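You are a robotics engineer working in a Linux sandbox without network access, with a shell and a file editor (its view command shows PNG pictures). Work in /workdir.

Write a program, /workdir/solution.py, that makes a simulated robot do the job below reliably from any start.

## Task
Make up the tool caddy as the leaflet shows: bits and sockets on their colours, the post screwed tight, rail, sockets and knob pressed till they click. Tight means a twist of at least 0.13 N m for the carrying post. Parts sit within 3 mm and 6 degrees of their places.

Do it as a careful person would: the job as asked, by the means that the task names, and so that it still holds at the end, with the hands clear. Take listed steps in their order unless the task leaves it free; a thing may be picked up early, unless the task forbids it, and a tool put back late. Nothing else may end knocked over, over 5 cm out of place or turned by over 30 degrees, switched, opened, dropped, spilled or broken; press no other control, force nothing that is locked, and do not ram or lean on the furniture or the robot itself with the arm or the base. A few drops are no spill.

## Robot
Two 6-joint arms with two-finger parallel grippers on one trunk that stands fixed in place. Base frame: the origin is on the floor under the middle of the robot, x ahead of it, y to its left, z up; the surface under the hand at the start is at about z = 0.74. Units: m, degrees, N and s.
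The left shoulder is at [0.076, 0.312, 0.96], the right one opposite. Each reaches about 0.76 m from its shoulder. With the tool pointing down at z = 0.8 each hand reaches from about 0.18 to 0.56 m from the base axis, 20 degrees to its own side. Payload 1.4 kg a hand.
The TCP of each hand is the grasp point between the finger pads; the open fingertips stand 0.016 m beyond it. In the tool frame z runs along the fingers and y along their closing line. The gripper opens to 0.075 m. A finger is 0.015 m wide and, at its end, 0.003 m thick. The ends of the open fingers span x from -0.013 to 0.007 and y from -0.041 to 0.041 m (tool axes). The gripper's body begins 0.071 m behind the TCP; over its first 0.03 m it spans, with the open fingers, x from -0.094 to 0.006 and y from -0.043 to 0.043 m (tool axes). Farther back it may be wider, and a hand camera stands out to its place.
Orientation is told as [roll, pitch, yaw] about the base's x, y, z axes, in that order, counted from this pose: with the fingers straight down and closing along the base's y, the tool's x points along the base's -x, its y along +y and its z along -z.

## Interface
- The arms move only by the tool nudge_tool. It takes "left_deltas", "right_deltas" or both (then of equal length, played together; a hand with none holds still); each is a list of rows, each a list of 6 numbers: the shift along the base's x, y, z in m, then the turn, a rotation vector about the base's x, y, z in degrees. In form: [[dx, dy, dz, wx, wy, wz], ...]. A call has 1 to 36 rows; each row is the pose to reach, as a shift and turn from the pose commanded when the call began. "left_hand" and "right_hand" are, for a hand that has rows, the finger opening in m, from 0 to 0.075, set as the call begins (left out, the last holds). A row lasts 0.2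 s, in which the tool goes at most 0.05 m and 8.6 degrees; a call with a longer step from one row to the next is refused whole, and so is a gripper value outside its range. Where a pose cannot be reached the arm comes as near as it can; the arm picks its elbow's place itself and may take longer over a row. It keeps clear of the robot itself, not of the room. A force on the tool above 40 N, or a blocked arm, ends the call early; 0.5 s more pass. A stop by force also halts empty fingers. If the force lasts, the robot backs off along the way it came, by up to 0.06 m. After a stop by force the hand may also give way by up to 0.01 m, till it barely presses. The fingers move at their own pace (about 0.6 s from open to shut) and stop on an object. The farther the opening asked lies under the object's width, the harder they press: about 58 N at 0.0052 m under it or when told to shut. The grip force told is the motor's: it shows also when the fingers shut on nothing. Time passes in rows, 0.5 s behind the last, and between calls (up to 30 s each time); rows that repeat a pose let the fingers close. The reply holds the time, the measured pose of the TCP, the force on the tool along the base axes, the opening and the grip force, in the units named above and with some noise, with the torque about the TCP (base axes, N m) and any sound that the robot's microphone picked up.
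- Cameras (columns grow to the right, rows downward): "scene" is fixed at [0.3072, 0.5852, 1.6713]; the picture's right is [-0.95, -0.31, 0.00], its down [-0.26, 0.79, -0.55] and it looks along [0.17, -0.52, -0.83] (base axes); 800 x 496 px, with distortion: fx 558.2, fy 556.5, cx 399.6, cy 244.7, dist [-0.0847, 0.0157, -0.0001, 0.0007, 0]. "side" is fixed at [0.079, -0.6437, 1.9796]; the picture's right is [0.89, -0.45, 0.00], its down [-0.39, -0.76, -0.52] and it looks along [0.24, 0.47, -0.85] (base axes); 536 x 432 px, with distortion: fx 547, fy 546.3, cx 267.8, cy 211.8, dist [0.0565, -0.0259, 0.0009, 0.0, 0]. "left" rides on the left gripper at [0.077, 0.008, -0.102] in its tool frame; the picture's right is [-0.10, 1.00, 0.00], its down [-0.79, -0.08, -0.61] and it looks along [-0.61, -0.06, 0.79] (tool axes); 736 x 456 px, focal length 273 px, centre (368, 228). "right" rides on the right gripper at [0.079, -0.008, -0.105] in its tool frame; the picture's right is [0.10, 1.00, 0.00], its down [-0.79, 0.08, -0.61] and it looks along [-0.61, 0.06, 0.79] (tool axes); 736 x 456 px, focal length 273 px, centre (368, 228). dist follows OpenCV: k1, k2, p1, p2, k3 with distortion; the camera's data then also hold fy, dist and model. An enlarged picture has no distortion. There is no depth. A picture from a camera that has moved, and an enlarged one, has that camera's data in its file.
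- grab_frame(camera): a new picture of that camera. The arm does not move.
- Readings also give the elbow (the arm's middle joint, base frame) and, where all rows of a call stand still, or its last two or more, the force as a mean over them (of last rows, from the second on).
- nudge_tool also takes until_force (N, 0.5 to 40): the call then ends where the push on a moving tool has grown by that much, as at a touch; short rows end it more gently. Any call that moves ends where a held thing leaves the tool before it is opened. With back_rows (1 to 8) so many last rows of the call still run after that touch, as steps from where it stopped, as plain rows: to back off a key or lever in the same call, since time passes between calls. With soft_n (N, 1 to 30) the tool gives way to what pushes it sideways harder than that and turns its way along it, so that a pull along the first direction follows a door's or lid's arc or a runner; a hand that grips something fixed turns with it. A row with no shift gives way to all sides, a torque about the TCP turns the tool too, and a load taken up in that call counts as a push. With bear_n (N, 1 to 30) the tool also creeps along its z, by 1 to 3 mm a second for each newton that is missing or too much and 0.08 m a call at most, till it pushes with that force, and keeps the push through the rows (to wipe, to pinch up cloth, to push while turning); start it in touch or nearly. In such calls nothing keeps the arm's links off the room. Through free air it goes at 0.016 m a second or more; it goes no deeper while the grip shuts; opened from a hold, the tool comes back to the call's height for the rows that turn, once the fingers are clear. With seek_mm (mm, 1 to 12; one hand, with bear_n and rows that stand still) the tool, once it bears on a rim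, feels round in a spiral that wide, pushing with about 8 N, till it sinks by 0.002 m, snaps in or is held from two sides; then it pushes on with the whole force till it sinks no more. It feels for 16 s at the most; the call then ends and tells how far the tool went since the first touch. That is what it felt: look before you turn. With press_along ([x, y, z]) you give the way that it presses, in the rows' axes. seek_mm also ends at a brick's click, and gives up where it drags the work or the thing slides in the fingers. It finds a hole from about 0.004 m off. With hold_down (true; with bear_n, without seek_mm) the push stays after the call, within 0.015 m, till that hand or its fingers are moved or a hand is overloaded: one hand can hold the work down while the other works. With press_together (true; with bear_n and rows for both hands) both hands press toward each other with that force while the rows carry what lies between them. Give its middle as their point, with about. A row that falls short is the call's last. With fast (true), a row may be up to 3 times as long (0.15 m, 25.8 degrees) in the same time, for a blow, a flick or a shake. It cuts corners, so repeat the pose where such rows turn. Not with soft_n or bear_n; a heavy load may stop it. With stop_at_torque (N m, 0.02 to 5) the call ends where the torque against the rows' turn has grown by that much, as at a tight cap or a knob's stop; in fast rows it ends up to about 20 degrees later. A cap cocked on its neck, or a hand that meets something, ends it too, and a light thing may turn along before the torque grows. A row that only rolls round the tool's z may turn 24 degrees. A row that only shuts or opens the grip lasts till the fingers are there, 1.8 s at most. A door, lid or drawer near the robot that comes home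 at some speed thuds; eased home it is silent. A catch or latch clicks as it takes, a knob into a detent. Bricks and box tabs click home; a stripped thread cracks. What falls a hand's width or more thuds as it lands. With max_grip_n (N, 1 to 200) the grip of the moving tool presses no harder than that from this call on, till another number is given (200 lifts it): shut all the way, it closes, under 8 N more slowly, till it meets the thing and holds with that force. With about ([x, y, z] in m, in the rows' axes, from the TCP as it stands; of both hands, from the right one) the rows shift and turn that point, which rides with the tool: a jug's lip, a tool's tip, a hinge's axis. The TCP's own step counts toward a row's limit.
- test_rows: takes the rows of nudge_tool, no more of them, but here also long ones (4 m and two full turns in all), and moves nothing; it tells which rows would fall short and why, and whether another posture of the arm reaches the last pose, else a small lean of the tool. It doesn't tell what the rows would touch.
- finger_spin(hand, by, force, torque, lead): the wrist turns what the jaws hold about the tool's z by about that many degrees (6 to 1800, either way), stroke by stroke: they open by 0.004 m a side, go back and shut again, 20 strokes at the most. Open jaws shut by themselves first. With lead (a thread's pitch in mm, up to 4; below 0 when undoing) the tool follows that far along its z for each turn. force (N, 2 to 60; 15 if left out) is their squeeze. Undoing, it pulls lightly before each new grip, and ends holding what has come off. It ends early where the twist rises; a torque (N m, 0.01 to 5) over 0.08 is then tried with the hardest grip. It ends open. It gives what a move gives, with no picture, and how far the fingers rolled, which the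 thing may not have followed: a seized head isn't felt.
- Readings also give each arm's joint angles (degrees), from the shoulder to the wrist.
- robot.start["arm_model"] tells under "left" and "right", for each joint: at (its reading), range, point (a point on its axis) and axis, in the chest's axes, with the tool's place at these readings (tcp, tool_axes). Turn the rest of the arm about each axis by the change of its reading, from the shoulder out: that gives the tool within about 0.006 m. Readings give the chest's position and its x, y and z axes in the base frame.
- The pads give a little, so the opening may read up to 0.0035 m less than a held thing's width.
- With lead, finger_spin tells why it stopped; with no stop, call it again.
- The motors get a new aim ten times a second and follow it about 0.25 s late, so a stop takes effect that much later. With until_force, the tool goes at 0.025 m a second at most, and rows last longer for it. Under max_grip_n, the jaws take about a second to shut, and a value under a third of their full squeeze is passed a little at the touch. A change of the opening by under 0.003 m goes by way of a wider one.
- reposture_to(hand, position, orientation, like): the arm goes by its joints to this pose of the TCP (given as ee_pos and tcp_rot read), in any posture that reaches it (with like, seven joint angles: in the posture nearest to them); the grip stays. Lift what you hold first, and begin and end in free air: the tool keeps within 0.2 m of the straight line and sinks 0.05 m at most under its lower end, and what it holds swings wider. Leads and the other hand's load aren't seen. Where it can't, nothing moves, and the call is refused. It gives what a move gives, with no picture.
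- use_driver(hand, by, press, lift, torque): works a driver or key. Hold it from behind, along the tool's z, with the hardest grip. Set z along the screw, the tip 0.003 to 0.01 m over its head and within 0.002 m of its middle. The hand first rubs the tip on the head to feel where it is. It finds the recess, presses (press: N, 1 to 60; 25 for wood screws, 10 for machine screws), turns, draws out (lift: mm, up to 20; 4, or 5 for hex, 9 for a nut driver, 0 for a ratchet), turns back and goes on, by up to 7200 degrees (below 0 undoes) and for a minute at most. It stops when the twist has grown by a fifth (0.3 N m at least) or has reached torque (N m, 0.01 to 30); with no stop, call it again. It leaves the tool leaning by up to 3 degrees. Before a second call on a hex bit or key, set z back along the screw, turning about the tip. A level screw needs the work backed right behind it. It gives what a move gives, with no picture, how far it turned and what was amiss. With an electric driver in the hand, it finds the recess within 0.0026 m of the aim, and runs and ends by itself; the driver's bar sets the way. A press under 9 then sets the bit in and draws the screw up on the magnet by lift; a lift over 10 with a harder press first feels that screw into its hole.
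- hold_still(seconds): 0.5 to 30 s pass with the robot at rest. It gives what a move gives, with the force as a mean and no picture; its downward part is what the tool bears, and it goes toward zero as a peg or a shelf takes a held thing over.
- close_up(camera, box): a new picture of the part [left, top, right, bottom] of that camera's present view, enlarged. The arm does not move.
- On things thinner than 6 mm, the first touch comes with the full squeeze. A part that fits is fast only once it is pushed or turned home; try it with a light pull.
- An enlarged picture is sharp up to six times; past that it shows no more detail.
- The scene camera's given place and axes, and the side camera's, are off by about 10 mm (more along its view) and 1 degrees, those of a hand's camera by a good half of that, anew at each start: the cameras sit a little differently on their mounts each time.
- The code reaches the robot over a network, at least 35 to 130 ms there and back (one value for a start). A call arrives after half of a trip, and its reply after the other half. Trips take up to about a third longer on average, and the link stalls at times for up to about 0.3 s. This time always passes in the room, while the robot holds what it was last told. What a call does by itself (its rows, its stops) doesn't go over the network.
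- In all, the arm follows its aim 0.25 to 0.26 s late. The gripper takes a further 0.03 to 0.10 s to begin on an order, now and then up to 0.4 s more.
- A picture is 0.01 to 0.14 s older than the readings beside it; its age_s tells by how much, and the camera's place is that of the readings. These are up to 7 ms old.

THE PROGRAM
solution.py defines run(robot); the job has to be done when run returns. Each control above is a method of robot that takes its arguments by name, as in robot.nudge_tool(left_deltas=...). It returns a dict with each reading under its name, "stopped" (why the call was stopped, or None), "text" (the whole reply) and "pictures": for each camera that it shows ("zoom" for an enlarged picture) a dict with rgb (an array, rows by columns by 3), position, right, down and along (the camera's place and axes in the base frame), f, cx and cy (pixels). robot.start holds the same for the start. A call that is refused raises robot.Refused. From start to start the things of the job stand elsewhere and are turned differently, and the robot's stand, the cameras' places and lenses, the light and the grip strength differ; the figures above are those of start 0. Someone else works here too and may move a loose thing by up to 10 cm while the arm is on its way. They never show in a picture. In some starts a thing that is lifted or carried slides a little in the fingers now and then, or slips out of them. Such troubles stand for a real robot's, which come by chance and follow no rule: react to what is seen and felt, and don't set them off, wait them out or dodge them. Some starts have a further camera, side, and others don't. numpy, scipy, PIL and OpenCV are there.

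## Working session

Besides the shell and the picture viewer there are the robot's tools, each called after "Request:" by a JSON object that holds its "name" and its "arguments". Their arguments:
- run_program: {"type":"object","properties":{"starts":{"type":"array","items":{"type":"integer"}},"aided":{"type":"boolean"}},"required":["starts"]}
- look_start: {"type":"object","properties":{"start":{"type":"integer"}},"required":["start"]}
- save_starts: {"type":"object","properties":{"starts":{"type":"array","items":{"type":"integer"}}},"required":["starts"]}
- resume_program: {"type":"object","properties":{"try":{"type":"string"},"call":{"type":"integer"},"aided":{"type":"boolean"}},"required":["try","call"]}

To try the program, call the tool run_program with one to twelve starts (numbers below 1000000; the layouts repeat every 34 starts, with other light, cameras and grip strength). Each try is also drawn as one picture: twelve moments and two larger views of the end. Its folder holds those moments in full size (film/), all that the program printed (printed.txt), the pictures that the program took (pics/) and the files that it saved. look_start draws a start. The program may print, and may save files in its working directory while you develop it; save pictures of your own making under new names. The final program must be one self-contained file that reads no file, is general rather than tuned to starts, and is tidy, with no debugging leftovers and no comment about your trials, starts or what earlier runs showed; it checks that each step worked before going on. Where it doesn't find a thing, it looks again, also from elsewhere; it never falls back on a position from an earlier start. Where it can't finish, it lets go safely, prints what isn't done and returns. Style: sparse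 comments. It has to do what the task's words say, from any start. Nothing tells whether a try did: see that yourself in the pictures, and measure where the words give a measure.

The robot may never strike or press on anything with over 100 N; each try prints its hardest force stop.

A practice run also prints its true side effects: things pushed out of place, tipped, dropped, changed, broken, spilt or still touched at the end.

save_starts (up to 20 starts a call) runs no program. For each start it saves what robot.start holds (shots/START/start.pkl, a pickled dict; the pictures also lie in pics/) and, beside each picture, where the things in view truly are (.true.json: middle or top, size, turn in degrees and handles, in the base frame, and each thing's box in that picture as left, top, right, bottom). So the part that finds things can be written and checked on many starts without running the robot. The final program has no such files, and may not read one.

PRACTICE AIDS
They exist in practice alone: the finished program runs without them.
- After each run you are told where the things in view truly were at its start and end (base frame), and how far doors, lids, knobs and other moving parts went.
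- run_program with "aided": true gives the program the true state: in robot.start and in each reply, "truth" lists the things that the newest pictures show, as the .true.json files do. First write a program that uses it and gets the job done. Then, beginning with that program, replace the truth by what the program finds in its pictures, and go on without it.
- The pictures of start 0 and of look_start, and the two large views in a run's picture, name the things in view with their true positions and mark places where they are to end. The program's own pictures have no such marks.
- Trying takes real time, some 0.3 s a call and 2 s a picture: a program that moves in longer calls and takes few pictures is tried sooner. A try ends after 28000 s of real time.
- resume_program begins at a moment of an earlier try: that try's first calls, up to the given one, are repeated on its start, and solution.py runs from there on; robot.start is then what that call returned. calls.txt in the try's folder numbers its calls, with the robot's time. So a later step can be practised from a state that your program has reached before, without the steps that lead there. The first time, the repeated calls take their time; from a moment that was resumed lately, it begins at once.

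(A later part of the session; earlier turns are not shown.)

```bash
cd /workdir && wc -l src/*.py && cat src/job.py
```

```text
   163 src/arm.py
   101 src/calib.py
    30 src/debug.py
   638 src/job.py
   136 src/kin.py
   136 src/parts.py
   282 src/plan.py
   131 src/shapes.py
   268 src/vision.py
   353 src/world.py
  2238 total
import numpy as np
from kin import *
from arm import *
from calib import *
from plan import *
from debug import *

WIDE = (108, 0, 628, 322)
# Stations of a hand: bearing (outwards from straight ahead), reach, height and lean.
SURVEY = np.array([(25, 0.27, 0.97, 12), (-20, 0.27, 0.97, 14), (-55, 0.32, 0.97, 14),
                   (-45, 0.45, 0.97, 22), (-12, 0.43, 0.97, 22), (20, 0.43, 0.97, 22)])
VARIANTS = np.array([(0, 0, 0, 0), (14, 0.02, -0.02, 4), (6, -0.04, -0.03, -6)])
PARK = (35, 0.25, 0.96, 0)
HAND = np.concatenate([apart(TIPS, 0.02)[::6], apart(TIPS, 0.06)[::6], apart(ROOTS, 0.05), BODY])
TIGHT = 0.24


class Stuck(Exception):
    """The job cannot go on."""


def station(arm, bearing, reach, z, lean):
    bearing = np.radians(bearing) * np.sign(ARM_Y[arm.hand])
    return frame(aim(bearing, np.radians(lean)), (0.06 + reach * np.cos(bearing), ARM_Y[arm.hand] + reach * np.sin(bearing), z))


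def levelled(pose, z=None):
    return flat(*pose[:2, 3], pose[2, 3] if z is None else z, yaw_of(pose))


class Grasp:
    """A part in the fingers; hold is the hand's pose in the part's frame."""

    def __init__(self, part, arm, step):
        hold = inv(part.pose) @ arm.pose
        spin = np.arctan2(hold[1, 1], hold[0, 1]) - np.arctan2(step.hold[1, 1], step.hold[0, 1])
        if part.turns:
            spin = np.round(spin * part.turns / (2 * np.pi)) * 2 * np.pi / part.turns
        hold = frame(rot(2, -spin)) @ hold
        # The fingers square the part up and centre it as they shut.
        closing = step.hold[:3, 1]
        for _ in range(3):
            hold[:3, :3] = turn(np.cross(hold[:3, 1], closing)) @ hold[:3, :3]
        hold[:3, 3] -= closing * ((hold[:3, 3] - step.hold[:3, 3]) @ closing)
        self.thing, self.hold, self.width, self.opening = part, hold, step.width, arm.opening
        self.failures, self.excess = 0, 0
        part.held, part.handled, part.origin, part.refuted = True, True, part.pose, []

    def lost(self, tool):
        self.thing.lose(tool @ inv(self.hold))


class Approach:
    """Moves the held part about a place. Strokes are x, y, z in mm, turns in degrees and forces, in that place's axes."""

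    def __init__(self, arm, goal, start):
        self.arm, self.hold, self.clicks = arm, arm.grasp.hold, arm.clicks
        self.place = goal @ inv(self.hold)
        self.start_at(start)

    def start_at(self, start):
        arm, self.shift = self.arm, np.zeros(2)
        free = arm.settle(self.hand(start), near=0.001, tries=3) < 0.006
        self.lead = free * (arm.order - (2 * arm.q + arm.joints(self.hand(start))) / 3)

    def hand(self, stroke):
        return self.place @ twist(np.r_[np.r_[stroke[:2] + self.shift, stroke[2]] * MM, np.radians(stroke[3:6])]) @ self.hold

    @property
    def at(self):
        return (inv(self.place) @ self.arm.pose @ inv(self.hold))[:3, 3] / MM

    @property
    def spot(self):
        return np.clip(self.at[:2], -4, 4)

    @property
    def clicked(self):
        return self.arm.clicks > self.clicks

    def go(self, *strokes, **options):
        strokes = np.array(strokes, float)
        stopped = self.arm.push(np.array([self.hand(s) for s in strokes]), strokes[:, 6:] @ self.place[:3, :3].T, self.lead, **options)
        log('   go', strokes[-1, [0, 1, 2, 8]].round(1), sh(inv(self.place) @ self.arm.pose @ inv(self.hold)), 'CLICK' * self.clicked)  #dbg
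        keep('go', stroke=strokes[-1], at=self.at, click=self.clicked)  #dbg
        return stopped

    def land(self, spot, rim, tilt=(0, 0)):
        """Come down lightly on the rim; gives how far from the spot."""
        self.go(stroke(*spot, rim + 11, tilt), stroke(*spot, rim - 2, tilt), stroke(*spot, rim - 2, tilt, down=1.7))
        if self.at[2] > rim + 6:
            self.arm.grasp.excess = self.at[2] - rim
            self.arm.grasp.failures += 1
            self.lift(self.at[2])
            raise Trouble('it lands too high')
        return self.at[:2] - spot

    def hook_in(self, part):
        """Dip one corner of a bar into its pocket, slide it into the pocket's corner and lay it flat."""
        for corner in np.random.default_rng(self.arm.grasp.failures).permutation([(1, 1), (1, -1), (-1, 1), (-1, -1)] * 2)[:6]:
            roll, pitch = np.degrees(corner[::-1] * (-1.4, 2.8) * MM / part.shape.hi[1::-1])
            slide, rim, sway = 2.3 * corner, part.depth, np.degrees(MM / part.shape.hi[0])
            off = self.land(corner * (-4.5, -4), rim + 2, (roll, pitch))
            if abs(off).max() < 2.7:
                self.go(stroke(0, 0, rim - 3, (roll, pitch), slide, 2),
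                        *[stroke(0, 0, rim - 4, (roll, 0), slide, 2, yaw) for yaw in (0, sway + 0.5, -sway - 0.5)],
                        stroke(0, 0, 2, (0, 0), slide / 2, 3), stroke(0, 0, 0, down=4))
                if self.at[2] < 3:
                    return True
            self.lift(rim)
            self.shift -= 0.6 * off
        return False

    def rub_in(self, part):
        """Land on the seat and rub to and fro, a little farther along each time, till the part drops in; then press it home."""
        rim, sway, way = part.depth - 1, 0.9 * (part.turns > 0), 0
        for k in range(4):
            off = self.land((part.bias, 0), part.depth)
            rim, way = np.clip(self.at[2], rim, part.depth + 2.5), -way or -np.copysign(1, off[0])
            wide = min(1.8 + 0.5 * (k // 2 + self.arm.grasp.failures), 3.3)
            for x in part.bias + way * np.arange(7):
                if self.has_dropped(rim) or way * (self.at[0] - part.bias) > wide:
                    break
                self.go(*[stroke(x, side * wide, part.depth - 3, (0, 0), (0, 1.1 * side), 1.8, side * sway) for side in (way, -way)],
                        stroke(x, 0, part.depth - 3, down=2), speed=0.1)
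            if self.has_dropped(rim) and self.press_home(part, rim):
                return True
            self.lift(part.depth)
            self.shift -= 0.5 * off
        return False

    def has_dropped(self, rim):
        if rim - 2.4 < self.at[2] < rim - 1.2:
            self.go(stroke(*self.spot, rim - 6, down=2.2))
        return self.clicked or self.at[2] < rim - 2.4

    def press_home(self, part, rim):
        if part.turns and not part.snaps:
            self.start_at(stroke(0, 0, 3.5))
        spot = self.spot
        for force in (4, 8, 12, 16, 21) if part.snaps else (3, 6):
            stopped = self.go(stroke(*spot, 0, down=force), may_stop=True)
            if self.clicked:
                return True
            if stopped or self.at[2] > rim - 2.4 or not part.snaps and self.at[2] < part.rest + 1.5:
                break
        return self.at[2] < part.rest + (1.5 if part.snaps else 3)

    def lift(self, rim):
        self.go(stroke(*self.spot, rim + 11))


def stroke(x, y, z, tilt=(0, 0), slide=(0, 0), down=0, yaw=0):
    return np.array([x, y, z, *tilt, yaw, *slide, -down])


class Job:
    def __init__(self, robot):
        self.robot, self.world = robot, World()
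        self.arms = [Arm(robot, hand) for hand in ARM_Y]
        self.out, self.stale, self.tours = None, False, 0

    def look(self, arm, points=None, margin=20):
        """A picture from the hand, enlarged round the points if any are given."""
        box = WIDE
        if points is not None:
            seen = put(inv(arm.camera(arm.q)), points)
            uv = seen[:, :2] / np.maximum(seen[:, 2:], 0.03) * arm.lens[0] + arm.lens[1]
            size = 2 * arm.lens[1]
            lo, hi = np.clip(uv.min(0) - margin, 0, size), np.clip(uv.max(0) + margin, 0, size)
            half = size / 2 * np.clip(((hi - lo) / size).max(), 0.25, 1)
            middle = np.clip((lo + hi) / 2, half, size - half)
            box = (*(middle - half), *(middle + half))
        for _ in range(3):
            before = arm.camera(arm.q)
            view = View(self.robot.close_up(camera=arm.hand, box=[int(round(v)) for v in box])['pictures']['zoom'], arm)
            if np.linalg.norm(small(inv(before) @ view.pose) * (1, 1, 1, 0.2, 0.2, 0.2)) < 0.002:
                break
            log('   still moving')  #dbg
            arm.play(arm.order[None])
        return view

    def travel(self, arm, goal, opening=None):
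        """Go up, over and down to a pose, no higher than the way needs."""
        if self.out is not arm:
            self.park()
        self.out, arm.bound_for = arm, goal
        points, here, grasp = HAND, arm.true(arm.order), arm.grasp
        if grasp:
            points = np.concatenate([points, put(inv(grasp.hold), footprint(grasp.thing))])
        relief = Relief(self.world.known(), 32)
        lowest = 0.95 if self.stale else min(here[2, 3], goal[2, 3], 0.98)
        for z in np.arange(lowest, 0.99, 0.015):
            ends = [raised(pose, max(z - pose[2, 3], 0)) for pose in (here, goal)]
            way = arm.true(np.linspace(*arm.joints(np.array(ends)), 25))
            gap = np.minimum(relief.gaps(way, points, 32)[0], relief.gaps(arm.motor(way), MOTOR, 32)[0]).min()
            if gap > 28 and (arm.room(way).min() > 0 or z > 0.88):
                break
        if ends[0][2, 3] > here[2, 3] + 0.003:
            arm.line(ends[0], 0.7 if grasp else 1.0)
        arm.follow([arm.joints(ends[1])], 1.0 if grasp else 1.8, None if grasp else opening, 1)
        if ends[1][2, 3] > goal[2, 3] + 0.003:
            arm.line(goal, 0.7, rest=1)
        if np.linalg.norm(arm.miss(goal)[:3]) > 0.035:
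            log('short', arm.miss(goal))  #dbg
            arm.relax()
            raise Trouble('the arm does not get there')

    def park(self):
        if self.out is not None:
            self.travel(self.out, station(self.out, *PARK), 0.0)
            self.out = None

    def views_from(self, arm, poses, points=None):
        views = []
        for pose in poses:
            self.travel(arm, pose, 0.0)
            views.append(self.look(arm, points))
        return views

    def views_round(self, point, radius, count):
        """Pictures of one place from several sides."""
        points = point + radius * np.array([(1, 0, 0), (-1, 0, 0), (0, 1, 0), (0, -1, 0)])
        arm = min(self.arms, key=lambda arm: abs(point[1] - ARM_Y[arm.hand]) - 0.15 * (arm is self.out) + bool(arm.grasp))
        return self.views_from(arm, [arm.true(q) for q in varied_postures(arm, points, count)])

    def tour(self):
        """Pictures of the whole table, from a little elsewhere each time."""
        places = SURVEY + VARIANTS[self.tours % len(VARIANTS)]
        self.tours += 1
        arms = sorted(self.arms, key=lambda arm: arm is not self.out)
        return [view for arm in arms for view in self.views_from(arm, [station(arm, *place) for place in places])]

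    def spot_base(self, views):
        """Sightings of the base, wherever it is; the best one first."""
        base = self.world.base
        guesses = sorted(((*guess_base(view, base), view) for view in views), key=lambda guess: -guess[0])
        return [seen for merit, pose, view in guesses if merit > 0.4 for seen in sight_base(view, base, pose, [3, 3, 8, 3.5, 3.5, 1.5])]

    def survey(self):
        """Calibrate both arms on the base, and find all things."""
        base = self.world.base
        for arm in self.arms:
            arm.follow([arm.joints(station(arm, *PARK))], 2, 0)
        for _ in range(3):
            views = self.tour()
            sightings = self.spot_base(views)
            if not sightings:
                continue
            base.pose = calibrate(self.arms, sightings, levelled(sightings[0][0].pose @ sightings[0][1].pose, TABLE))
            for arm in self.arms[::-1]:
                postures = telling_postures(arm, base.pose, 8)
                near = self.views_from(arm, [arm.true(q) for q in postures], put(base.pose, base.shape.corners()))
                views, sightings = views + near, sightings + self.spot_base(near)
            self.park()
            first = sightings
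            for spread in ([2, 2, 2, 0.5, 0.5, 0.5], [1, 1, 1, 0.25, 0.25, 0.25], None):
                base.pose = calibrate(self.arms, sightings, base.pose)
                for view in views:
                    view.place()
                log('sightings', [sum(view.arm is arm for view, _ in sightings) for arm in self.arms])  #dbg
                if spread:
                    sightings = [seen for view in views for seen in sight_base(view, base, base.pose, spread)]
            strays = sum(np.linalg.norm(put(view.pose @ seen.pose, DOTS) - put(base.pose, DOTS)) > 0.012 for view, seen in first)
            log('strays', strays, len(first))  #dbg
            if strays < 4 and min(sum(view.arm is arm for view, _ in sightings) for arm in self.arms) >= 6:
                return self.world.take_stock(views)
            for arm in self.arms:
                arm.errors = SAG.copy()
        raise Stuck('the base is not to be seen clearly')

    def find_base(self, views):
        world, base = self.world, self.world.base
        found = Fit(base.pose)
        for view in world.best_views(base, base.pose, views, 3) + sorted(views, key=lambda view: -guess_base(view, base, [0])[0])[:2]:
            if found.support < 0.85:
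                found = max(found, world.fit_base(view), key=lambda f: f.support - 10 / (f.count + 1))
        log('find base %.2f' % found.support, sh(inv(base.pose) @ found.pose))  #dbg
        if found.support < 0.65:
            raise Trouble('the base is not to be seen')
        world.move_base(levelled(found.pose, TABLE))

    def review(self, wanted):
        """Look over the table again, and closely where the wanted parts were last seen."""
        self.stale, views = True, []
        for part in [part for part in wanted if part.last is not None][:2]:
            views += self.views_round(np.r_[part.last[:2, 3], TABLE + 0.015], 0.05 + 0.02 * part.searches, 3)
        views += self.tour()
        self.find_base(views)
        self.world.take_stock(views)
        self.stale = False

    def sight_caddy(self, view, about):
        """The base's pose as the hand sees it from where it now is."""
        world, was, found = self.world, self.world.base.pose, self.world.fit_base(view, about)
        log('   base %.2f %d' % (found.support, found.count), sh(inv(was) @ found.pose))  #dbg
        if found.support < 0.68:
            self.stale = True
            raise Trouble('the base is not where it was')
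        world.move_base(levelled(found.pose, TABLE))
        if np.linalg.norm(put(was, about) - put(found.pose, about)) > 0.012:
            raise Trouble('the base has shifted')
        return found.pose

    def sight_part(self, part, view):
        """Correct a part's pose by a close picture, or mark the part as missing."""
        was = part.pose
        sure, pose = self.world.examine(part, was, [view], 3, 0.4)
< truncated lines 321-333 >
...fingers on it."""
        arm, was = step.arm, thing.pose
        log('take', thing.name, arm.hand, '%.1f' % step.merit, 'final' if step.final else 'staging', 'tilt %.0f' % np.degrees(np.arccos(min(1, -step.grasp[2, 2]))), was[:3, 3].round(3))  #dbg
        self.travel(arm, raised(step.grasp, 0.05), step.opening)
        view = self.look(arm, put(was, thing.shape.corners()), 40)
        keep('take', name=thing.name, hand=arm.hand, pose=was)  #dbg
        if thing is self.world.base or thing.fitted:
            self.sight_caddy(view, put(inv(self.world.base.pose), step.grasp[:3, 3]) * (1, 1, 0))
        else:
            self.sight_part(thing, view)
        turned = yaw_of(thing.pose @ inv(was)) if thing.turns or not thing.upright else 0
        grasp = flat(*thing.pose[:3, 3], turned) @ frame(None, -was[:3, 3]) @ step.grasp
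        arm.settle(raised(grasp, 0.025), 0.5, 0.0015, 3)
        arm.settle(raised(grasp, 0.012), 0.3, 0.001, 3)
        if arm.settle(grasp, 0.25, 0.001) < 0.0045:
            arm.grip(0)
            log('   grip %.1f of %.1f' % (arm.opening * 1e3, step.width * 1e3), sh(inv(grasp) @ arm.pose))  #dbg
            if -0.004 < arm.opening - step.width < 0.0018:
                return
            arm.grip(step.opening)
        self.stale = True
        raise Trouble('the fingers did not get round it')

    def pick(self, part, step):
        self.take(part, step)
        step.arm.grasp = Grasp(part, step.arm, step)

    def see_hold(self, arm):
        """Measure how the part lies in the fingers; gives the view, with the part as one of the hand's own bodies."""
        view, grasp = self.look(arm), arm.grasp
        part = grasp.thing
        found = self.world.fit_held(view, part, grasp.hold)
        log('   held %.2f %d' % (found.support, found.count), sh(grasp.hold @ inv(view.tool) @ found.pose))  #dbg
        keep('held', name=part.name, hand=arm.hand, prior=grasp.hold, hold=inv(found.pose) @ view.tool, support=found.support)  #dbg
        if found.support > 0.55:
            grasp.hold = inv(found.pose) @ view.tool
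        view.own.append((part.shape, view.tool @ inv(grasp.hold)))
        return view

    def let_go(self, arm, opening):
        if arm.grasp:
            arm.grasp.thing.held, arm.grasp = False, None
        arm.follow([arm.q], 0.5, may_stop=True)
        arm.grip(opening)
        arm.rise(0.05)

    def hover(self, arm, target, height):
        """Bring the held part over a place and measure its hold there."""
        hold = arm.grasp.hold
        self.travel(arm, raised(target @ hold, height))
        view = self.see_hold(arm)
        if np.linalg.norm(small(inv(hold) @ arm.grasp.hold) * (1, 1, 1, 0.05, 0.05, 0.05)) > 0.009:
            raise Trouble('it has slid in the fingers')
        return view

    def set_down(self, step):
        """Lower the held part on to a place. Twice the same early touch means that it hangs low in the fingers."""
        arm, grasp = step.arm, step.arm.grasp
        self.hover(arm, step.target, 0.035)
        up = step.target[2, :3]
        approach = Approach(arm, step.target @ grasp.hold, np.r_[(10 + grasp.excess) * up, np.zeros(6)])
        for height in np.arange(grasp.excess - 4, -13, -8):
            approach.go(np.r_[height * up, 0, 0, 0, -up])
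            if approach.at @ up < 2.5 or approach.at @ up > height + 10:
                break
        early = approach.at @ up
        if early > 6 and abs(early - grasp.excess) > 7 and grasp.failures < 6:
            grasp.excess, self.stale = early, True
            raise Trouble('it touches too early')
        grasp.thing.pose = frame(None, approach.place[:3, :3] @ approach.at * (MM, MM, 0)) @ step.target
        self.let_go(arm, grasp.width + 0.016)
        if early > 6 or not grasp.thing.upright:
            grasp.thing.lose(grasp.thing.pose)

    def drag_base(self, step):
        arm, base = step.arm, self.world.base
        self.take(base, step)
        hold = inv(base.pose) @ arm.pose
        try:
            arm.line(step.target @ hold, 0.3)
            for _ in range(2):
                arm.line(frame(None, arm.miss(step.target @ hold)[:3]) @ arm.true(arm.order), 0.2)
        finally:
            self.world.move_base(levelled(arm.pose @ inv(hold), TABLE))
            self.let_go(arm, step.opening)
        arm.rise(0.05)
        self.sight_caddy(self.look(arm), np.zeros(3))

    def line_up(self, step):
        """Measure a held part and its seat in one picture; gives the hand's pose with the part seated."""
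        arm, world, part = step.arm, self.world, step.arm.grasp.thing
        spin = inv(world.base.pose @ part.seat) @ step.target
        view = self.hover(arm, step.target, (part.depth + 17) * MM)
        base, carrier = self.sight_caddy(view, part.seat[:3, 3]), part.carrier
        seat = base @ part.seat
        if carrier:
            spread = [1, 1, 0.5, 0.05, 0.05, 0.4 * carrier.turns]
            found = fit([view], carrier.shape, base @ carrier.seat, spread, world.bodies(carrier, world.base), put(inv(carrier.seat), part.seat[:3, 3]))
            log('   carrier %.2f %d' % (found.support, found.count), sh(inv(base @ carrier.seat) @ found.pose))  #dbg
            if found.support > 0.45:
                seat = found.pose @ inv(carrier.seat) @ part.seat
        step.target = world.base.pose @ part.seat @ spin
        goal = seat @ spin @ arm.grasp.hold
        keep('goal', name=part.name, hand=arm.hand, base=base, seat=seat, goal=goal, tool=view.tool)  #dbg
        if arm.room(goal) < -0.02 or np.linalg.norm(arm.miss(goal)[:2]) > 0.02:
            raise Trouble('its seat has shifted')
        return goal

    def tighten(self):
        """One step towards having the post tight; tells whether it is."""
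        post = self.world.post
        if not post.fitted:
            self.bring_to_seat(post)
        elif (step := plan_screw(self.world, self.arms)) is None:
            self.draw_base_near()
        else:
            self.take(post, step)
            try:
                post.fast = self.screw(step.arm, step.hold, step.width + 0.012)
            finally:
                self.let_go(step.arm, step.opening)
            if not post.fast:
                post.lose(post.pose)
        return post.fast

    def screw(self, arm, hold, opening):
        """Turn the post, stroke by stroke, till the twist shows that it is tight."""
        post = levelled(arm.pose @ inv(hold))

        def hand(angles, z):
            return levelled(post, z) @ frame(rot(2, angles)) @ hold

        def limit(way):
            angles = way * np.radians(np.arange(0, 200, 4))
            fine = (arm.room(hand(angles, None)) > 0.06) & (abs(arm.joints(hand(angles, None))[:, 5]) < 1.7)
            return angles[max(fine.argmin() - 1, 0)]

        first, last, angle, turned, free, felt, careful = limit(1), limit(-1), 0.0, 0.0, [0.05], [0], False
        log('   strokes', np.degrees([first, last]))  #dbg
        while turned < np.radians(2200) and first - last > 0.5 and arm.opening > 0.016:
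            if angle - last < 0.04:
                arm.follow([arm.q], 0.5)
                arm.grip(opening)
                z = TABLE + DECK * MM + 0.002
                arm.follow(arm.joints(hand(np.linspace(angle, first, 12), z)), 1.5)
                arm.settle(hand(first, z), near=0.0008)
                arm.grip(0)
                angle = first
            end, z = angle - 0.04 if careful else last, (arm.pose @ inv(hold))[2, 3] - 0.005
            limits = {} if careful else {'stop_at_torque': 0.17}
            stopped = arm.follow(arm.joints(hand(np.linspace(angle, end, 12)[1:], z)), 0.6, rest=2, may_stop=True, **limits)
            if stopped:
                end = angle + wrap(yaw_of(inv(post) @ arm.pose @ inv(hold)) - (angle + end) / 2) + (end - angle) / 2
            turned, angle = turned + max(angle - end, 0.04), end
            felt.append(0 if stopped else arm.torque - np.median(free))
            log('   turn %.0f %.0f' % tuple(np.degrees([turned, angle])), arm.torque, (inv(post) @ arm.pose @ inv(hold))[:3, 3].round(4) * 1e3)  #dbg
            if np.mean(felt[-2:]) > TIGHT:
                return True
            if not stopped and not careful:
                free.append(arm.torque)
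            careful = bool(stopped) or felt[-1] > 0.08
        return False

    def seat(self, step):
        arm, world = step.arm, self.world
        part, width = arm.grasp.thing, arm.grasp.width
        approach = Approach(arm, self.line_up(step), stroke(0, 0, part.depth + 9))
        if not (approach.hook_in if part in (world.level, world.holder) else approach.rub_in)(part):
            raise Trouble('it does not go in')
        part.pose, part.fitted, part.fast = world.base.pose @ part.seat, True, approach.clicked
        self.let_go(arm, width + 0.008)
        view = self.look(arm)
        self.sight_caddy(view, part.seat[:3, 3])
        if not self.looks_seated(part, [view]) and not part.fast:
            self.confirm([part], self.views_round(part.middle, 0.04, 3))

    def looks_seated(self, part, views):
        world = self.world
        seat = world.base.pose @ part.seat
        sure, pose = world.examine(part, seat, views, 2, 1.5)
        log('   seated', part.name, '%.2f' % sure, sh(inv(seat) @ pose))  #dbg
        return sure > 0.3 and world.at_seat(part, pose)

    def confirm(self, parts, views):
        """Mark those of the parts as loose that the views do not show on their seats."""
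        self.find_base(views)
        for part in parts:
            if not self.looks_seated(part, views):
                part.lose(part.pose)

    def bring_to_seat(self, part):
        """One step on a part's way; tells whether it is fitted."""
        if part.fitted:
            return True
        if part.held:
            arm = next(arm for arm in self.arms if arm.grasp)
            step = self.next_place(arm, arm.grasp.failures < 3)
        else:
            step = plan_step(self.world, part, self.arms)
            if step is None:
                return self.make_room(part)
            self.pick(part, step)
        if step.final:
            self.seat(step)
        else:
            self.set_down(step)
        return part.fitted

    def next_place(self, arm, to_seat):
        arm.grasp.failures += 1
        step = plan_place(self.world, arm, to_seat)
        if step is None:
            raise Stuck('there is no place for the ' + arm.grasp.thing.name)
        return step

    def move_aside(self, part, keep_off):
        step = plan_step(self.world, part, self.arms, Relief(keep_off))
        if step:
            self.pick(part, step)
            self.set_down(step)
        return step is not None

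    def make_room(self, part):
        """Clear a part's nearest neighbour away, or else draw the base nearer."""
        loose = [other for other in self.world.known(part) if other in self.world.parts and not other.fitted]
        points = put(part.pose, footprint(part))
        gaps = [other.shape.distance(put(inv(other.pose), points), 0.2).min() for other in loose]
        keep_off = [Thing('room', [lathe([(0, 90), (9, 90)], 'mixed')]).at(frame(None, part.middle))]
        for k in np.argsort(gaps)[:3]:
            if gaps[k] < 0.06 and self.move_aside(loose[k], keep_off):
                return False
        if self.draw_base_near():
            part.lose(part.pose)
        return False

    def draw_base_near(self):
        """One step towards having the base in easy reach; tells whether it is there."""
        world = self.world
        step, blocking = plan_drag(world, self.arms)
        if step is None:
            return True
        log('drag', step.target[:2, 3] - world.base.pose[:2, 3], [part.name for part in blocking])  #dbg
        keep_off = [world.base.at(pose) for pose in between(world.base.pose, step.target, 4)]
        if not any(self.move_aside(part, keep_off) for part in blocking):
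            self.drag_base(step)
            return True
        return False

    def persist(self, thing, attempt):
        """Repeat an attempt till it is done, looking for what has gone astray in between."""
        for arm in self.arms:
            arm.shunned = []
        for _ in range(18):
            wanted = [part for part in self.world.parts if part.pose is None and part.searches < 3]
            busy = [arm for arm in self.arms if arm.grasp and arm.grasp.thing is not thing]
            try:
                if self.stale or wanted:
                    self.review(wanted)
                elif thing.pose is None:
                    raise Stuck(f'the {thing.name} is not to be found')
                elif busy:
                    self.set_down(self.next_place(busy[0], False))
                elif attempt():
                    return checkpoint(self, thing.name)  #dbg
                    return
            except Trouble as trouble:
                print(f'{thing.name}: {trouble}')
                log('TROUBLE', thing.name, trouble)  #dbg
                if self.out:
                    self.out.shunned.append(self.out.bound_for)
        raise Stuck(f'the {thing.name} cannot be put in place')

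    def assemble(self):
        world = self.world
        self.persist(world.base, self.draw_base_near)
        for _ in range(3):
            for part in world.parts:
                if not part.fitted:
                    part.searches = 0
                    self.persist(part, self.tighten if part is world.post else lambda: self.bring_to_seat(part))
            self.confirm([part for part in world.parts if not part.fast], self.views_round(world.base.middle, 0.09, 4))
            if all(part.fitted for part in world.parts):
                return

    def withdraw(self):
        """Put down what is held and take the hands away."""
        self.stale = False
        for arm in self.arms:
            for _ in range(7):
                try:
                    if arm.grasp:
                        self.set_down(self.next_place(arm, False))
                except (Trouble, Stuck) as trouble:
                    print(trouble)
        try:
            for arm in self.arms:
                if arm.grasp:
                    self.let_go(arm, arm.grasp.width + 0.016)
            self.park()
        except Trouble as trouble:
            print(trouble)


def run(robot):
    robot = Rec(robot)  #dbg
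    job = Job(robot)
    LOG.job = job  #dbg
    try:
        job.survey()
        checkpoint(job, 'survey')  #dbg
        if MODE == 'survey': return  #dbg
        job.assemble()
    except Exception as reason:
        print('Stopping:', reason)
        import traceback; log('STOP', reason, '' if isinstance(reason, (Stuck, Trouble)) else traceback.format_exc())  #dbg
    job.withdraw()
    undone = [part.name for part in job.world.parts if not (part.fast if part is job.world.post else part.fitted)]
    print('Not done: ' + ', '.join(undone) if undone else 'The caddy is made up.')
```

```bash
cd /workdir && cat src/plan.py
```

```text
import cv2
import numpy as np
from scipy.spatial import ConvexHull
from kin import *
from world import *

MARGINS = (2, 4, 8, 16, 32)
LEANS = (-24, -16, -8, 0, 8, 16, 23, 30, 36, 42, 47)
SKEWS = [(0, 0), (0, -12), (0, 12), (0, -22), (0, 22)] + [(s * skew, r * roll) for skew, roll in ((15, 0), (30, 0), (42, 0), (30, 12), (42, 12), (42, 22))
                    for s in (-1, 1) for r in ((-1, 1) if roll else (0,))]
# Lean, and how far short of the middle the fingers grip, for what is almost out of reach.
FAR = ((44, 11), (49, 11), (54, 11), (54, 14), (57, 14), (60, 14))
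NO = -1e3


def skin(solids, spacing):
    """Points all over convex solids, about so many mm apart."""
    found = []
    for points in solids:
        for a, b, c in points[ConvexHull(points).simplices]:
            n = int(max(np.linalg.norm(e) for e in (a - b, b - c, c - a)) / (spacing * MM)) + 1
            found += [(i * a + j * b + (n - i - j) * c) / n for i in range(n + 1) for j in range(n + 1 - i)]
    found = np.array(found)
    corners = np.concatenate(solids)
    found = np.concatenate([corners, found])
    return found[np.unique((found / (spacing * MM)).round(), axis=0, return_index=True)[1]]


TIPS = [skin(finger.solids[:2], 3) for finger in FINGERS]
ROOTS = [skin(finger.solids[2:], 10) for finger in FINGERS]
BODY = np.concatenate([skin(PALM.solids, 18), skin(Shape(camera_solids()).solids, 12)])
MOTOR = skin(Shape(motor_solids()).solids, 20)
SIGHT = np.linspace(0.25, 0.9, 8)[:, None] * (0.077, 0, -0.102)


def apart(pair, opening):
    return np.concatenate([points + (0, side * opening / 2, 0) for points, side in zip(pair, (1, -1))])


class Relief:
    """Heights over the table in mm, widened by several margins."""

    def __init__(self, things, widest=16):
        height = np.zeros((np.diff(AREA, axis=0)[0] / MM).astype(int), np.uint8)
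        solids = [put(thing.pose, points) for thing in things for points in thing.shape.solids]
        for points in sorted(solids, key=lambda p: p[:, 2].max()):
            corners = cv2.convexHull(((points[:, 1::-1] - AREA[0, ::-1]) / MM * 8).astype(np.int32))
            cv2.fillConvexPoly(height, corners, int(np.clip((points[:, 2].max() - TABLE) / MM + 0.5, 0, 255)), shift=3)
        self.maps, done = {}, 0.8
        for margin in MARGINS[:MARGINS.index(widest) + 1]:
            size = 2 * int(round(margin - done)) + 1
            self.maps[margin] = height = cv2.dilate(height, cv2.getStructuringElement(cv2.MORPH_ELLIPSE if margin < 32 else cv2.MORPH_RECT, (size, size)))
            done = margin

    def under(self, points, margin):
        height = self.maps[margin]
        i, j = (np.clip((points[..., k] - AREA[0, k]) / MM + 0.5, 0, height.shape[k] - 1).astype(np.int32) for k in (0, 1))
        return height[i, j]

    def gaps(self, poses, points, *margins):
        """For each margin and pose, how far (mm) the lowest of the points stays over the relief."""
        gaps = []
        for some in np.array_split(poses, len(poses) // 200 + 1):
            placed = put(some, points)
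            gaps.append([((placed[..., 2] - TABLE) / MM - self.under(placed, margin)).min(-1) for margin in margins])
        return np.concatenate(gaps, 1)


def rate(arm, poses, openings, relief):
    """How good each pose of the hand is, for reach and for clearance."""
    shape, poses, openings = poses.shape[:-2], poses.reshape(-1, 4, 4), np.broadcast_to(openings, poses.shape[:-2]).ravel()
    merit, k = np.full(len(poses), NO), np.flatnonzero(poses[:, 2, 2] < -0.45)
    room = np.minimum(arm.room(poses[k]), arm.room(raised(poses[k], 0.06)))
    k, room = k[room > 0.03], room[room > 0.03]
    tilt = np.arccos(np.minimum(-poses[k, 2, 2], 1))
    merit[k] = -2.2 * tilt ** 2 - 4 * np.maximum(0.3 - room, 0) - 0.05 * abs(arm.joints(poses[k])[:, 5])
    for pose in arm.shunned:
        merit[k] -= 1.5 * (np.linalg.norm(poses[k, :2, 3] - pose[:2, 3], axis=1) < 0.02) * ((poses[k, :3, :3] * pose[:3, :3]).sum((1, 2)) > 2.9)
    for opening in np.unique(openings[k]):
        j = k[openings[k] == opening]
        tight, fair, wide = (gap > 0.8 for gap in relief.gaps(poses[j], apart(TIPS, opening), 2, 4, 8))
        merit[j] += np.where(tight, -1.2 * ~fair - 0.4 * ~wide, NO)
        j = j[tight]
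        near, far = relief.gaps(poses[j], np.concatenate([apart(ROOTS, opening), BODY]), 8, 16)
        near = np.minimum(near, relief.gaps(arm.motor(poses[j]), MOTOR, 16)[0])
        merit[j] += np.where(near > 1.5, -2 * (near < 4) - 0.8 * (far < 12) - 2.5 * (relief.gaps(poses[j], SIGHT, 8)[0] < -18), NO)
    return np.maximum(merit, NO).reshape(shape)


class Holds:
    """The ways to hold a thing: poses of the hand in the thing's frame, each in several turns about its z."""

    def __init__(self, thing):
        x0, _, z0, _, width0 = thing.grips[0]
        ways = [(*grip, lean, 0) for grip in thing.grips for lean in LEANS]
        if not thing.upright and not thing.turns:
            waist = thing.shape.middle[2] / MM + 2 + 8 * (thing.name == 'post')
            ways += [(0, 0, waist, 0, width0, lean, back) for lean in (40, 46, 52, 90, 128, 134, 140, 180) for back in (3, 7, 11, 13.5, 16)]
        else:
            ways += [(x, y, min(z0 + 4, thing.brim) - drop, heading, width, lean, back) for x, y, z, heading, width in thing.grips
                     if z == z0 and thing.name != 'base' for drop in (0, 3.5, 7) for lean, back in FAR]
        x, y, z, heading, width, lean, back = np.array(ways).T
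        self.poses = frame(aim(np.radians(heading), np.radians(lean)), np.c_[x, y, z] * MM) @ frame(None, back[:, None] * (0, 0, -MM))
        self.widths, self.makeshift = width * MM, back > 0
        self.costs = abs(x - x0) / 40 + back / 8 + 0.6 * (np.maximum(z - z0, 0) / 8) ** 1.5 + 3 * (width < width0 / 2) * (thing.name != 'base')
        self.spins = frame(rot(2, np.arange(thing.turns or 36) * 2 * np.pi / (thing.turns or 36)))

    def at(self, pose):
        return pose @ self.spins @ self.poses[:, None]

    def rate(self, arms, pose, play, relief):
        """Merits by arm, hold and turn, with the fingers this much wider than the thing."""
        return np.array([rate(arm, self.at(pose), self.widths[:, None] + play, relief) for arm in arms])


def footprint(thing):
    return skin(thing.shape.solids, 8)


def resting_places(world, thing, arms, relief, towards, keep_off=None):
    """Free, level places to put a thing down, handy for one arm or both."""
    xy = cells(0.02).reshape(-1, 2)
    reach = np.array([np.hypot(xy[:, 0] - 0.06, xy[:, 1] - ARM_Y[arm.hand]) for arm in arms])
    good = (xy[:, 0] > 0.235) & (abs(xy[:, 1]) < 0.5) & (reach.min(0) < 0.5) & world.table[::5, ::5].ravel()
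    xy, reach = xy[good], reach[:, good]
    places = np.c_[xy, world.floor(np.c_[xy, np.full(len(xy), TABLE)])]
    unhandy = np.maximum(abs(reach - 0.38) - 0.05, 0) * 10
    detour = np.linalg.norm(xy - towards[:2], axis=1) + np.linalg.norm(xy - thing.middle[:2], axis=1)
    crowding = 0.01 * np.minimum(cv2.blur(relief.maps[16], (90, 90))[::20, ::20].ravel()[good], 30)
    points, found = footprint(thing), []
    rests = list(thing.rests(not thing.upright and not thing.turns))[:2]
    for rest in np.concatenate([r[::max(len(r) * max(thing.turns, 1) // 12, 1)] for r in rests]):
        poses = frame(None, places - put(rest, thing.shape.middle) * (1, 1, 0)) @ rest
        spots = put(poses, points)
        free = (relief.under(spots, 16) == ((places[:, 2:] - TABLE) / MM).round()).all(1) & (places[:, 2] < TABLE + 0.01)
        free &= spots[..., 0].min(1) > 0.2
        if keep_off is not None:
            free &= (keep_off.under(spots, 16) == 0).all(1)
        for cost in (*unhandy, unhandy.max(0)):
            cost = np.where(free, cost + detour + crowding, np.inf)
            for _ in range(1 if thing.turns or len(rests) > 1 else 3):
                if np.isfinite(cost.min()):
                    found.append(poses[cost.argmin()])
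                    cost[np.linalg.norm(xy - xy[cost.argmin()], axis=1) < 0.08] = np.inf
    return found


class Step:
    """One arm takes a thing with the hand at `grasp` and sets it at `target`, holding it as `hold`."""

    def __init__(self, merit, arm, grasp, opening, hold, width, target, final):
        self.merit, self.arm, self.grasp, self.opening = merit, arm, grasp, opening
        self.hold, self.width, self.target, self.final = hold, width, target, final


def pick_options(thing, holds, arms, relief, bare, rough):
    """By arm and hold: the best merit, the hand's pose and its opening. A rough pick turns a bar as the fingers shut."""
    poses, openings, costs = [holds.at(thing.pose)], [holds.widths + 0.016], [0]
    for skew, roll in np.radians(SKEWS[1:]) if rough else [(0, 0)]:
        turned = poses[0].copy()
        turned[..., :3, :3] = rot(2, skew) @ turned[..., :3, :3] @ rot(0, roll)
        opening = holds.widths + (0.008 if not rough else 0.018 + 0.05 * abs(skew))
        turned[..., 2, 3] += abs(np.sin(roll)) * 0.022
        poses.append(turned), openings.append(np.minimum(opening, 0.075)), costs.append(0.3 + 3 * abs(skew) + 5 * abs(roll))
    poses, openings = np.stack(poses, 1), np.stack(openings, 1)
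    merit = np.array([rate(arm, poses, openings[..., None], relief) for arm in arms]) - np.array(costs)[:, None]
    k = np.nonzero(merit.max(0) > NO / 2)
    for width in np.unique(holds.widths[k[0]]):
        j = tuple(index[holds.widths[k[0]] == width] for index in k)
        swept = np.concatenate([apart(TIPS, width + more) for more in (0, 0.009, 0.018)[:2 + rough]])
        merit[(slice(None), *j)] += NO * (bare.gaps(poses[j], swept, 2)[0] < 0.8)
    if rough:
        held = poses[k] @ inv(holds.poses[k[0]])
        held = np.array([flat(*pose[:2, 3], thing.pose[2, 3], yaw_of(pose)) for pose in held]).reshape(-1, 4, 4)
        merit[(slice(None), *k)] -= 4 * (bare.gaps(held, footprint(thing), 4)[0] < -3) * (k[1] > 0)
    merit = merit.reshape(len(arms), len(poses), -1)
    best, index = merit.argmax(-1), np.arange(len(poses))
    return merit.max(-1), poses.reshape(len(poses), -1, 4, 4)[index, best], openings[index, best // len(holds.spins)]


def plan_step(world, thing, arms, keep_off=None):
    """The first step on the best way to bring a part to its seat, or with keep_off just out of the way."""
    relief, bare = Relief(world.known()), Relief(world.known(thing))
    holds, seat = Holds(thing), world.base.pose @ thing.seat
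    starts = [pick_options(thing, holds, arms, relief, bare, False)]
    ends = holds.rate(arms, seat, 0.005, bare) - (holds.costs + 5 * holds.makeshift)[:, None] if keep_off is None else None

    def step(merit, start, place, pose, final):
        total = start[0] + place.max(-1)
        a, h = np.unravel_index(total.argmax(), total.shape)
        target = pose @ holds.spins[place[a, h].argmax()]
        return Step(merit + total[a, h], arms[a], start[1][a, h], start[2][a, h], holds.poses[h], holds.widths[h], target, final)

    steps = [step(0, starts[0], ends, seat, True)] if keep_off is None else []
    if not steps or steps[0].merit < -3.5:
        if thing.turns and starts[0][0].max() < -2.5:
            starts.append(pick_options(thing, holds, arms, relief, bare, True))
        places = resting_places(world, thing, arms, bare, seat[:3, 3], keep_off)
        merits = np.array([holds.rate(arms, pose, 0.016, bare) - holds.costs[:, None] for pose in places])
        worth = np.zeros(len(places))
        if keep_off is None and places:
            best = merits.max(-1)
            worth = (best + ends.max(-1)).max((1, 2))
            for _ in range(2):
                onward = (best + worth[:, None, None]).max(0) - 2.5
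                worth = np.maximum(worth, (best + onward).max((1, 2)))
        steps += [step(w - 2.5 - 3 * (thing in world.bits), start, merit, pose, False) for start in starts for w, merit, pose in zip(worth, merits, places)]
    best = max(steps, key=lambda s: s.merit, default=None)
    return best if best and best.merit > NO / 2 else None


def plan_place(world, arm, to_seat):
    """Where the thing in the hand can go: to its seat if that is asked, else to a free place, if need be on a slant."""
    thing, hold, width = arm.grasp.thing, arm.grasp.hold, arm.grasp.width
    relief, spins = Relief(world.known()), Holds(thing).spins
    seat = world.base.pose @ thing.seat
    places = np.array(resting_places(world, thing, [arm], relief, seat[:3, 3]) + [thing.origin])
    for final, slant in [(True, 0)] * to_seat + [(False, slant) for slant in (0, 20, -20, 40, -40, 65, -65, 90, -90)]:
        tilt = rot(1, np.radians(slant))
        targets = (seat if final else places[:, None]) @ spins @ frame(tilt, (0, 0, -(thing.shape.ends @ tilt[2]).min()))
        targets = targets.reshape(-1, 4, 4)
        merit = rate(arm, targets @ hold, width + (0.005 if final else 0.016), relief)
        if merit.max() > NO / 2:
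            return Step(merit.max(), arm, None, None, hold, width, targets[merit.argmax()], final)
    return None


def plan_screw(world, arms):
    """A grip on the post from straight above, from which the wrist can turn well both ways."""
    holds, k = Holds(world.post), LEANS.index(0)
    poses, width = holds.at(world.post.pose)[k], holds.widths[k]
    room = np.array([np.min([arm.room(poses @ frame(rot(2, a))) for a in np.radians((-50, -25, 0, 25, 50))], 0) for arm in arms])
    merit = np.array([rate(arm, poses, width + 0.016, Relief(world.known())) for arm in arms]) - 4 * np.maximum(0.3 - room, 0) + NO * (room < 0.03)
    a, spin = np.unravel_index(merit.argmax(), merit.shape)
    return Step(merit.max(), arms[a], poses[spin], width + 0.016, holds.poses[k], width, None, True) if merit.max() > NO / 2 else None


def plan_drag(world, arms):
    """Where to draw the base so that all its seats are in easy reach: (step, parts in the way)."""
    base = world.base
    shifts = np.array([(x, y, 0) for x in np.arange(-0.22, 0.06, 0.01) for y in np.arange(-0.12, 0.125, 0.01)]).round(3)
    poses = frame(None, shifts) @ base.pose

    def reach(points):
        return np.array([np.hypot(points[..., 0] - 0.06, points[..., 1] - ARM_Y[arm.hand]) for arm in arms])

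    stud = reach(put(poses, world.post.seat[None, :3, 3])[:, 0]).min(0)
    cost = 6 * np.linalg.norm(shifts, axis=1) + 100 * np.maximum(stud - 0.462, 0) + 2 * shifts.any(1)
    for part in world.parts:
        far = reach(put(poses, part.seat[None, :3, 3])[:, 0])
        if part in world.bits and part.pose is not None:
            far = np.maximum(far, reach(part.middle)[:, None])
        cost += 60 * np.maximum(far.min(0) - 0.56, 0) ** 2 / 0.1
    rim = skin([np.array([(x, y, z) for x in (-0.125, 0.125) for y in (-0.098, 0.098) for z in (0, MM)])], 8)
    cost += 100 * (put(poses, rim)[..., 0].min(1) < 0.215)
    fixed, whole = Relief(world.known(base, *world.parts)), Relief(world.known(base))
    holds, options = Holds(base), []
    first = holds.rate(arms, base.pose, 0.012, Relief(world.known())).max(-1)
    loose = [part for part in world.known() if part in world.parts and not part.fitted]
    local = [put(inv(base.pose), put(part.pose, footprint(part)))[:, :2] for part in loose]
    for k in np.argsort(cost)[:150]:
        if not shifts[k].any():
            options.append((cost[k], k, []))
            continue
        swept = put(between(base.pose, poses[k], 12), rim)
        if fixed.under(swept, 2).any():
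            continue
        cost[k] += 3 * fixed.under(swept, 8).any(1).mean()
        way = put(inv(base.pose), poses[k, :3, 3])[:2] * np.linspace(0, 1, 12)[:, None, None]
        near = [(abs(p - way) - (0.125, 0.098)).max(-1).min(1) for p in local]
        blocking = [part for part, gap in zip(loose, near) if gap.min() < min(0.012, gap[0] - 0.002)]
        options.append((cost[k] + 1.5 * len(blocking), k, blocking))
    for _, k, blocking in sorted(options, key=lambda o: o[0])[:10]:
        if not shifts[k].any():
            return None, []
        total = first + np.array([np.where(arm.room(holds.at(poses[k])[:, 0]) > 0.05, 0, NO) for arm in arms])
        total -= 8 * abs(np.cross(put(base.pose, holds.poses[:, :3, 3]) - base.pose[:3, 3], shifts[k])[:, 2]) / np.linalg.norm(shifts[k])
        a, h = np.unravel_index(total.argmax(), total.shape)
        if total[a, h] > NO / 2:
            return Step(total[a, h], arms[a], base.pose @ holds.poses[h], holds.widths[h] + 0.012, holds.poses[h], holds.widths[h],
                        poses[k], False), blocking
    return None, []
```

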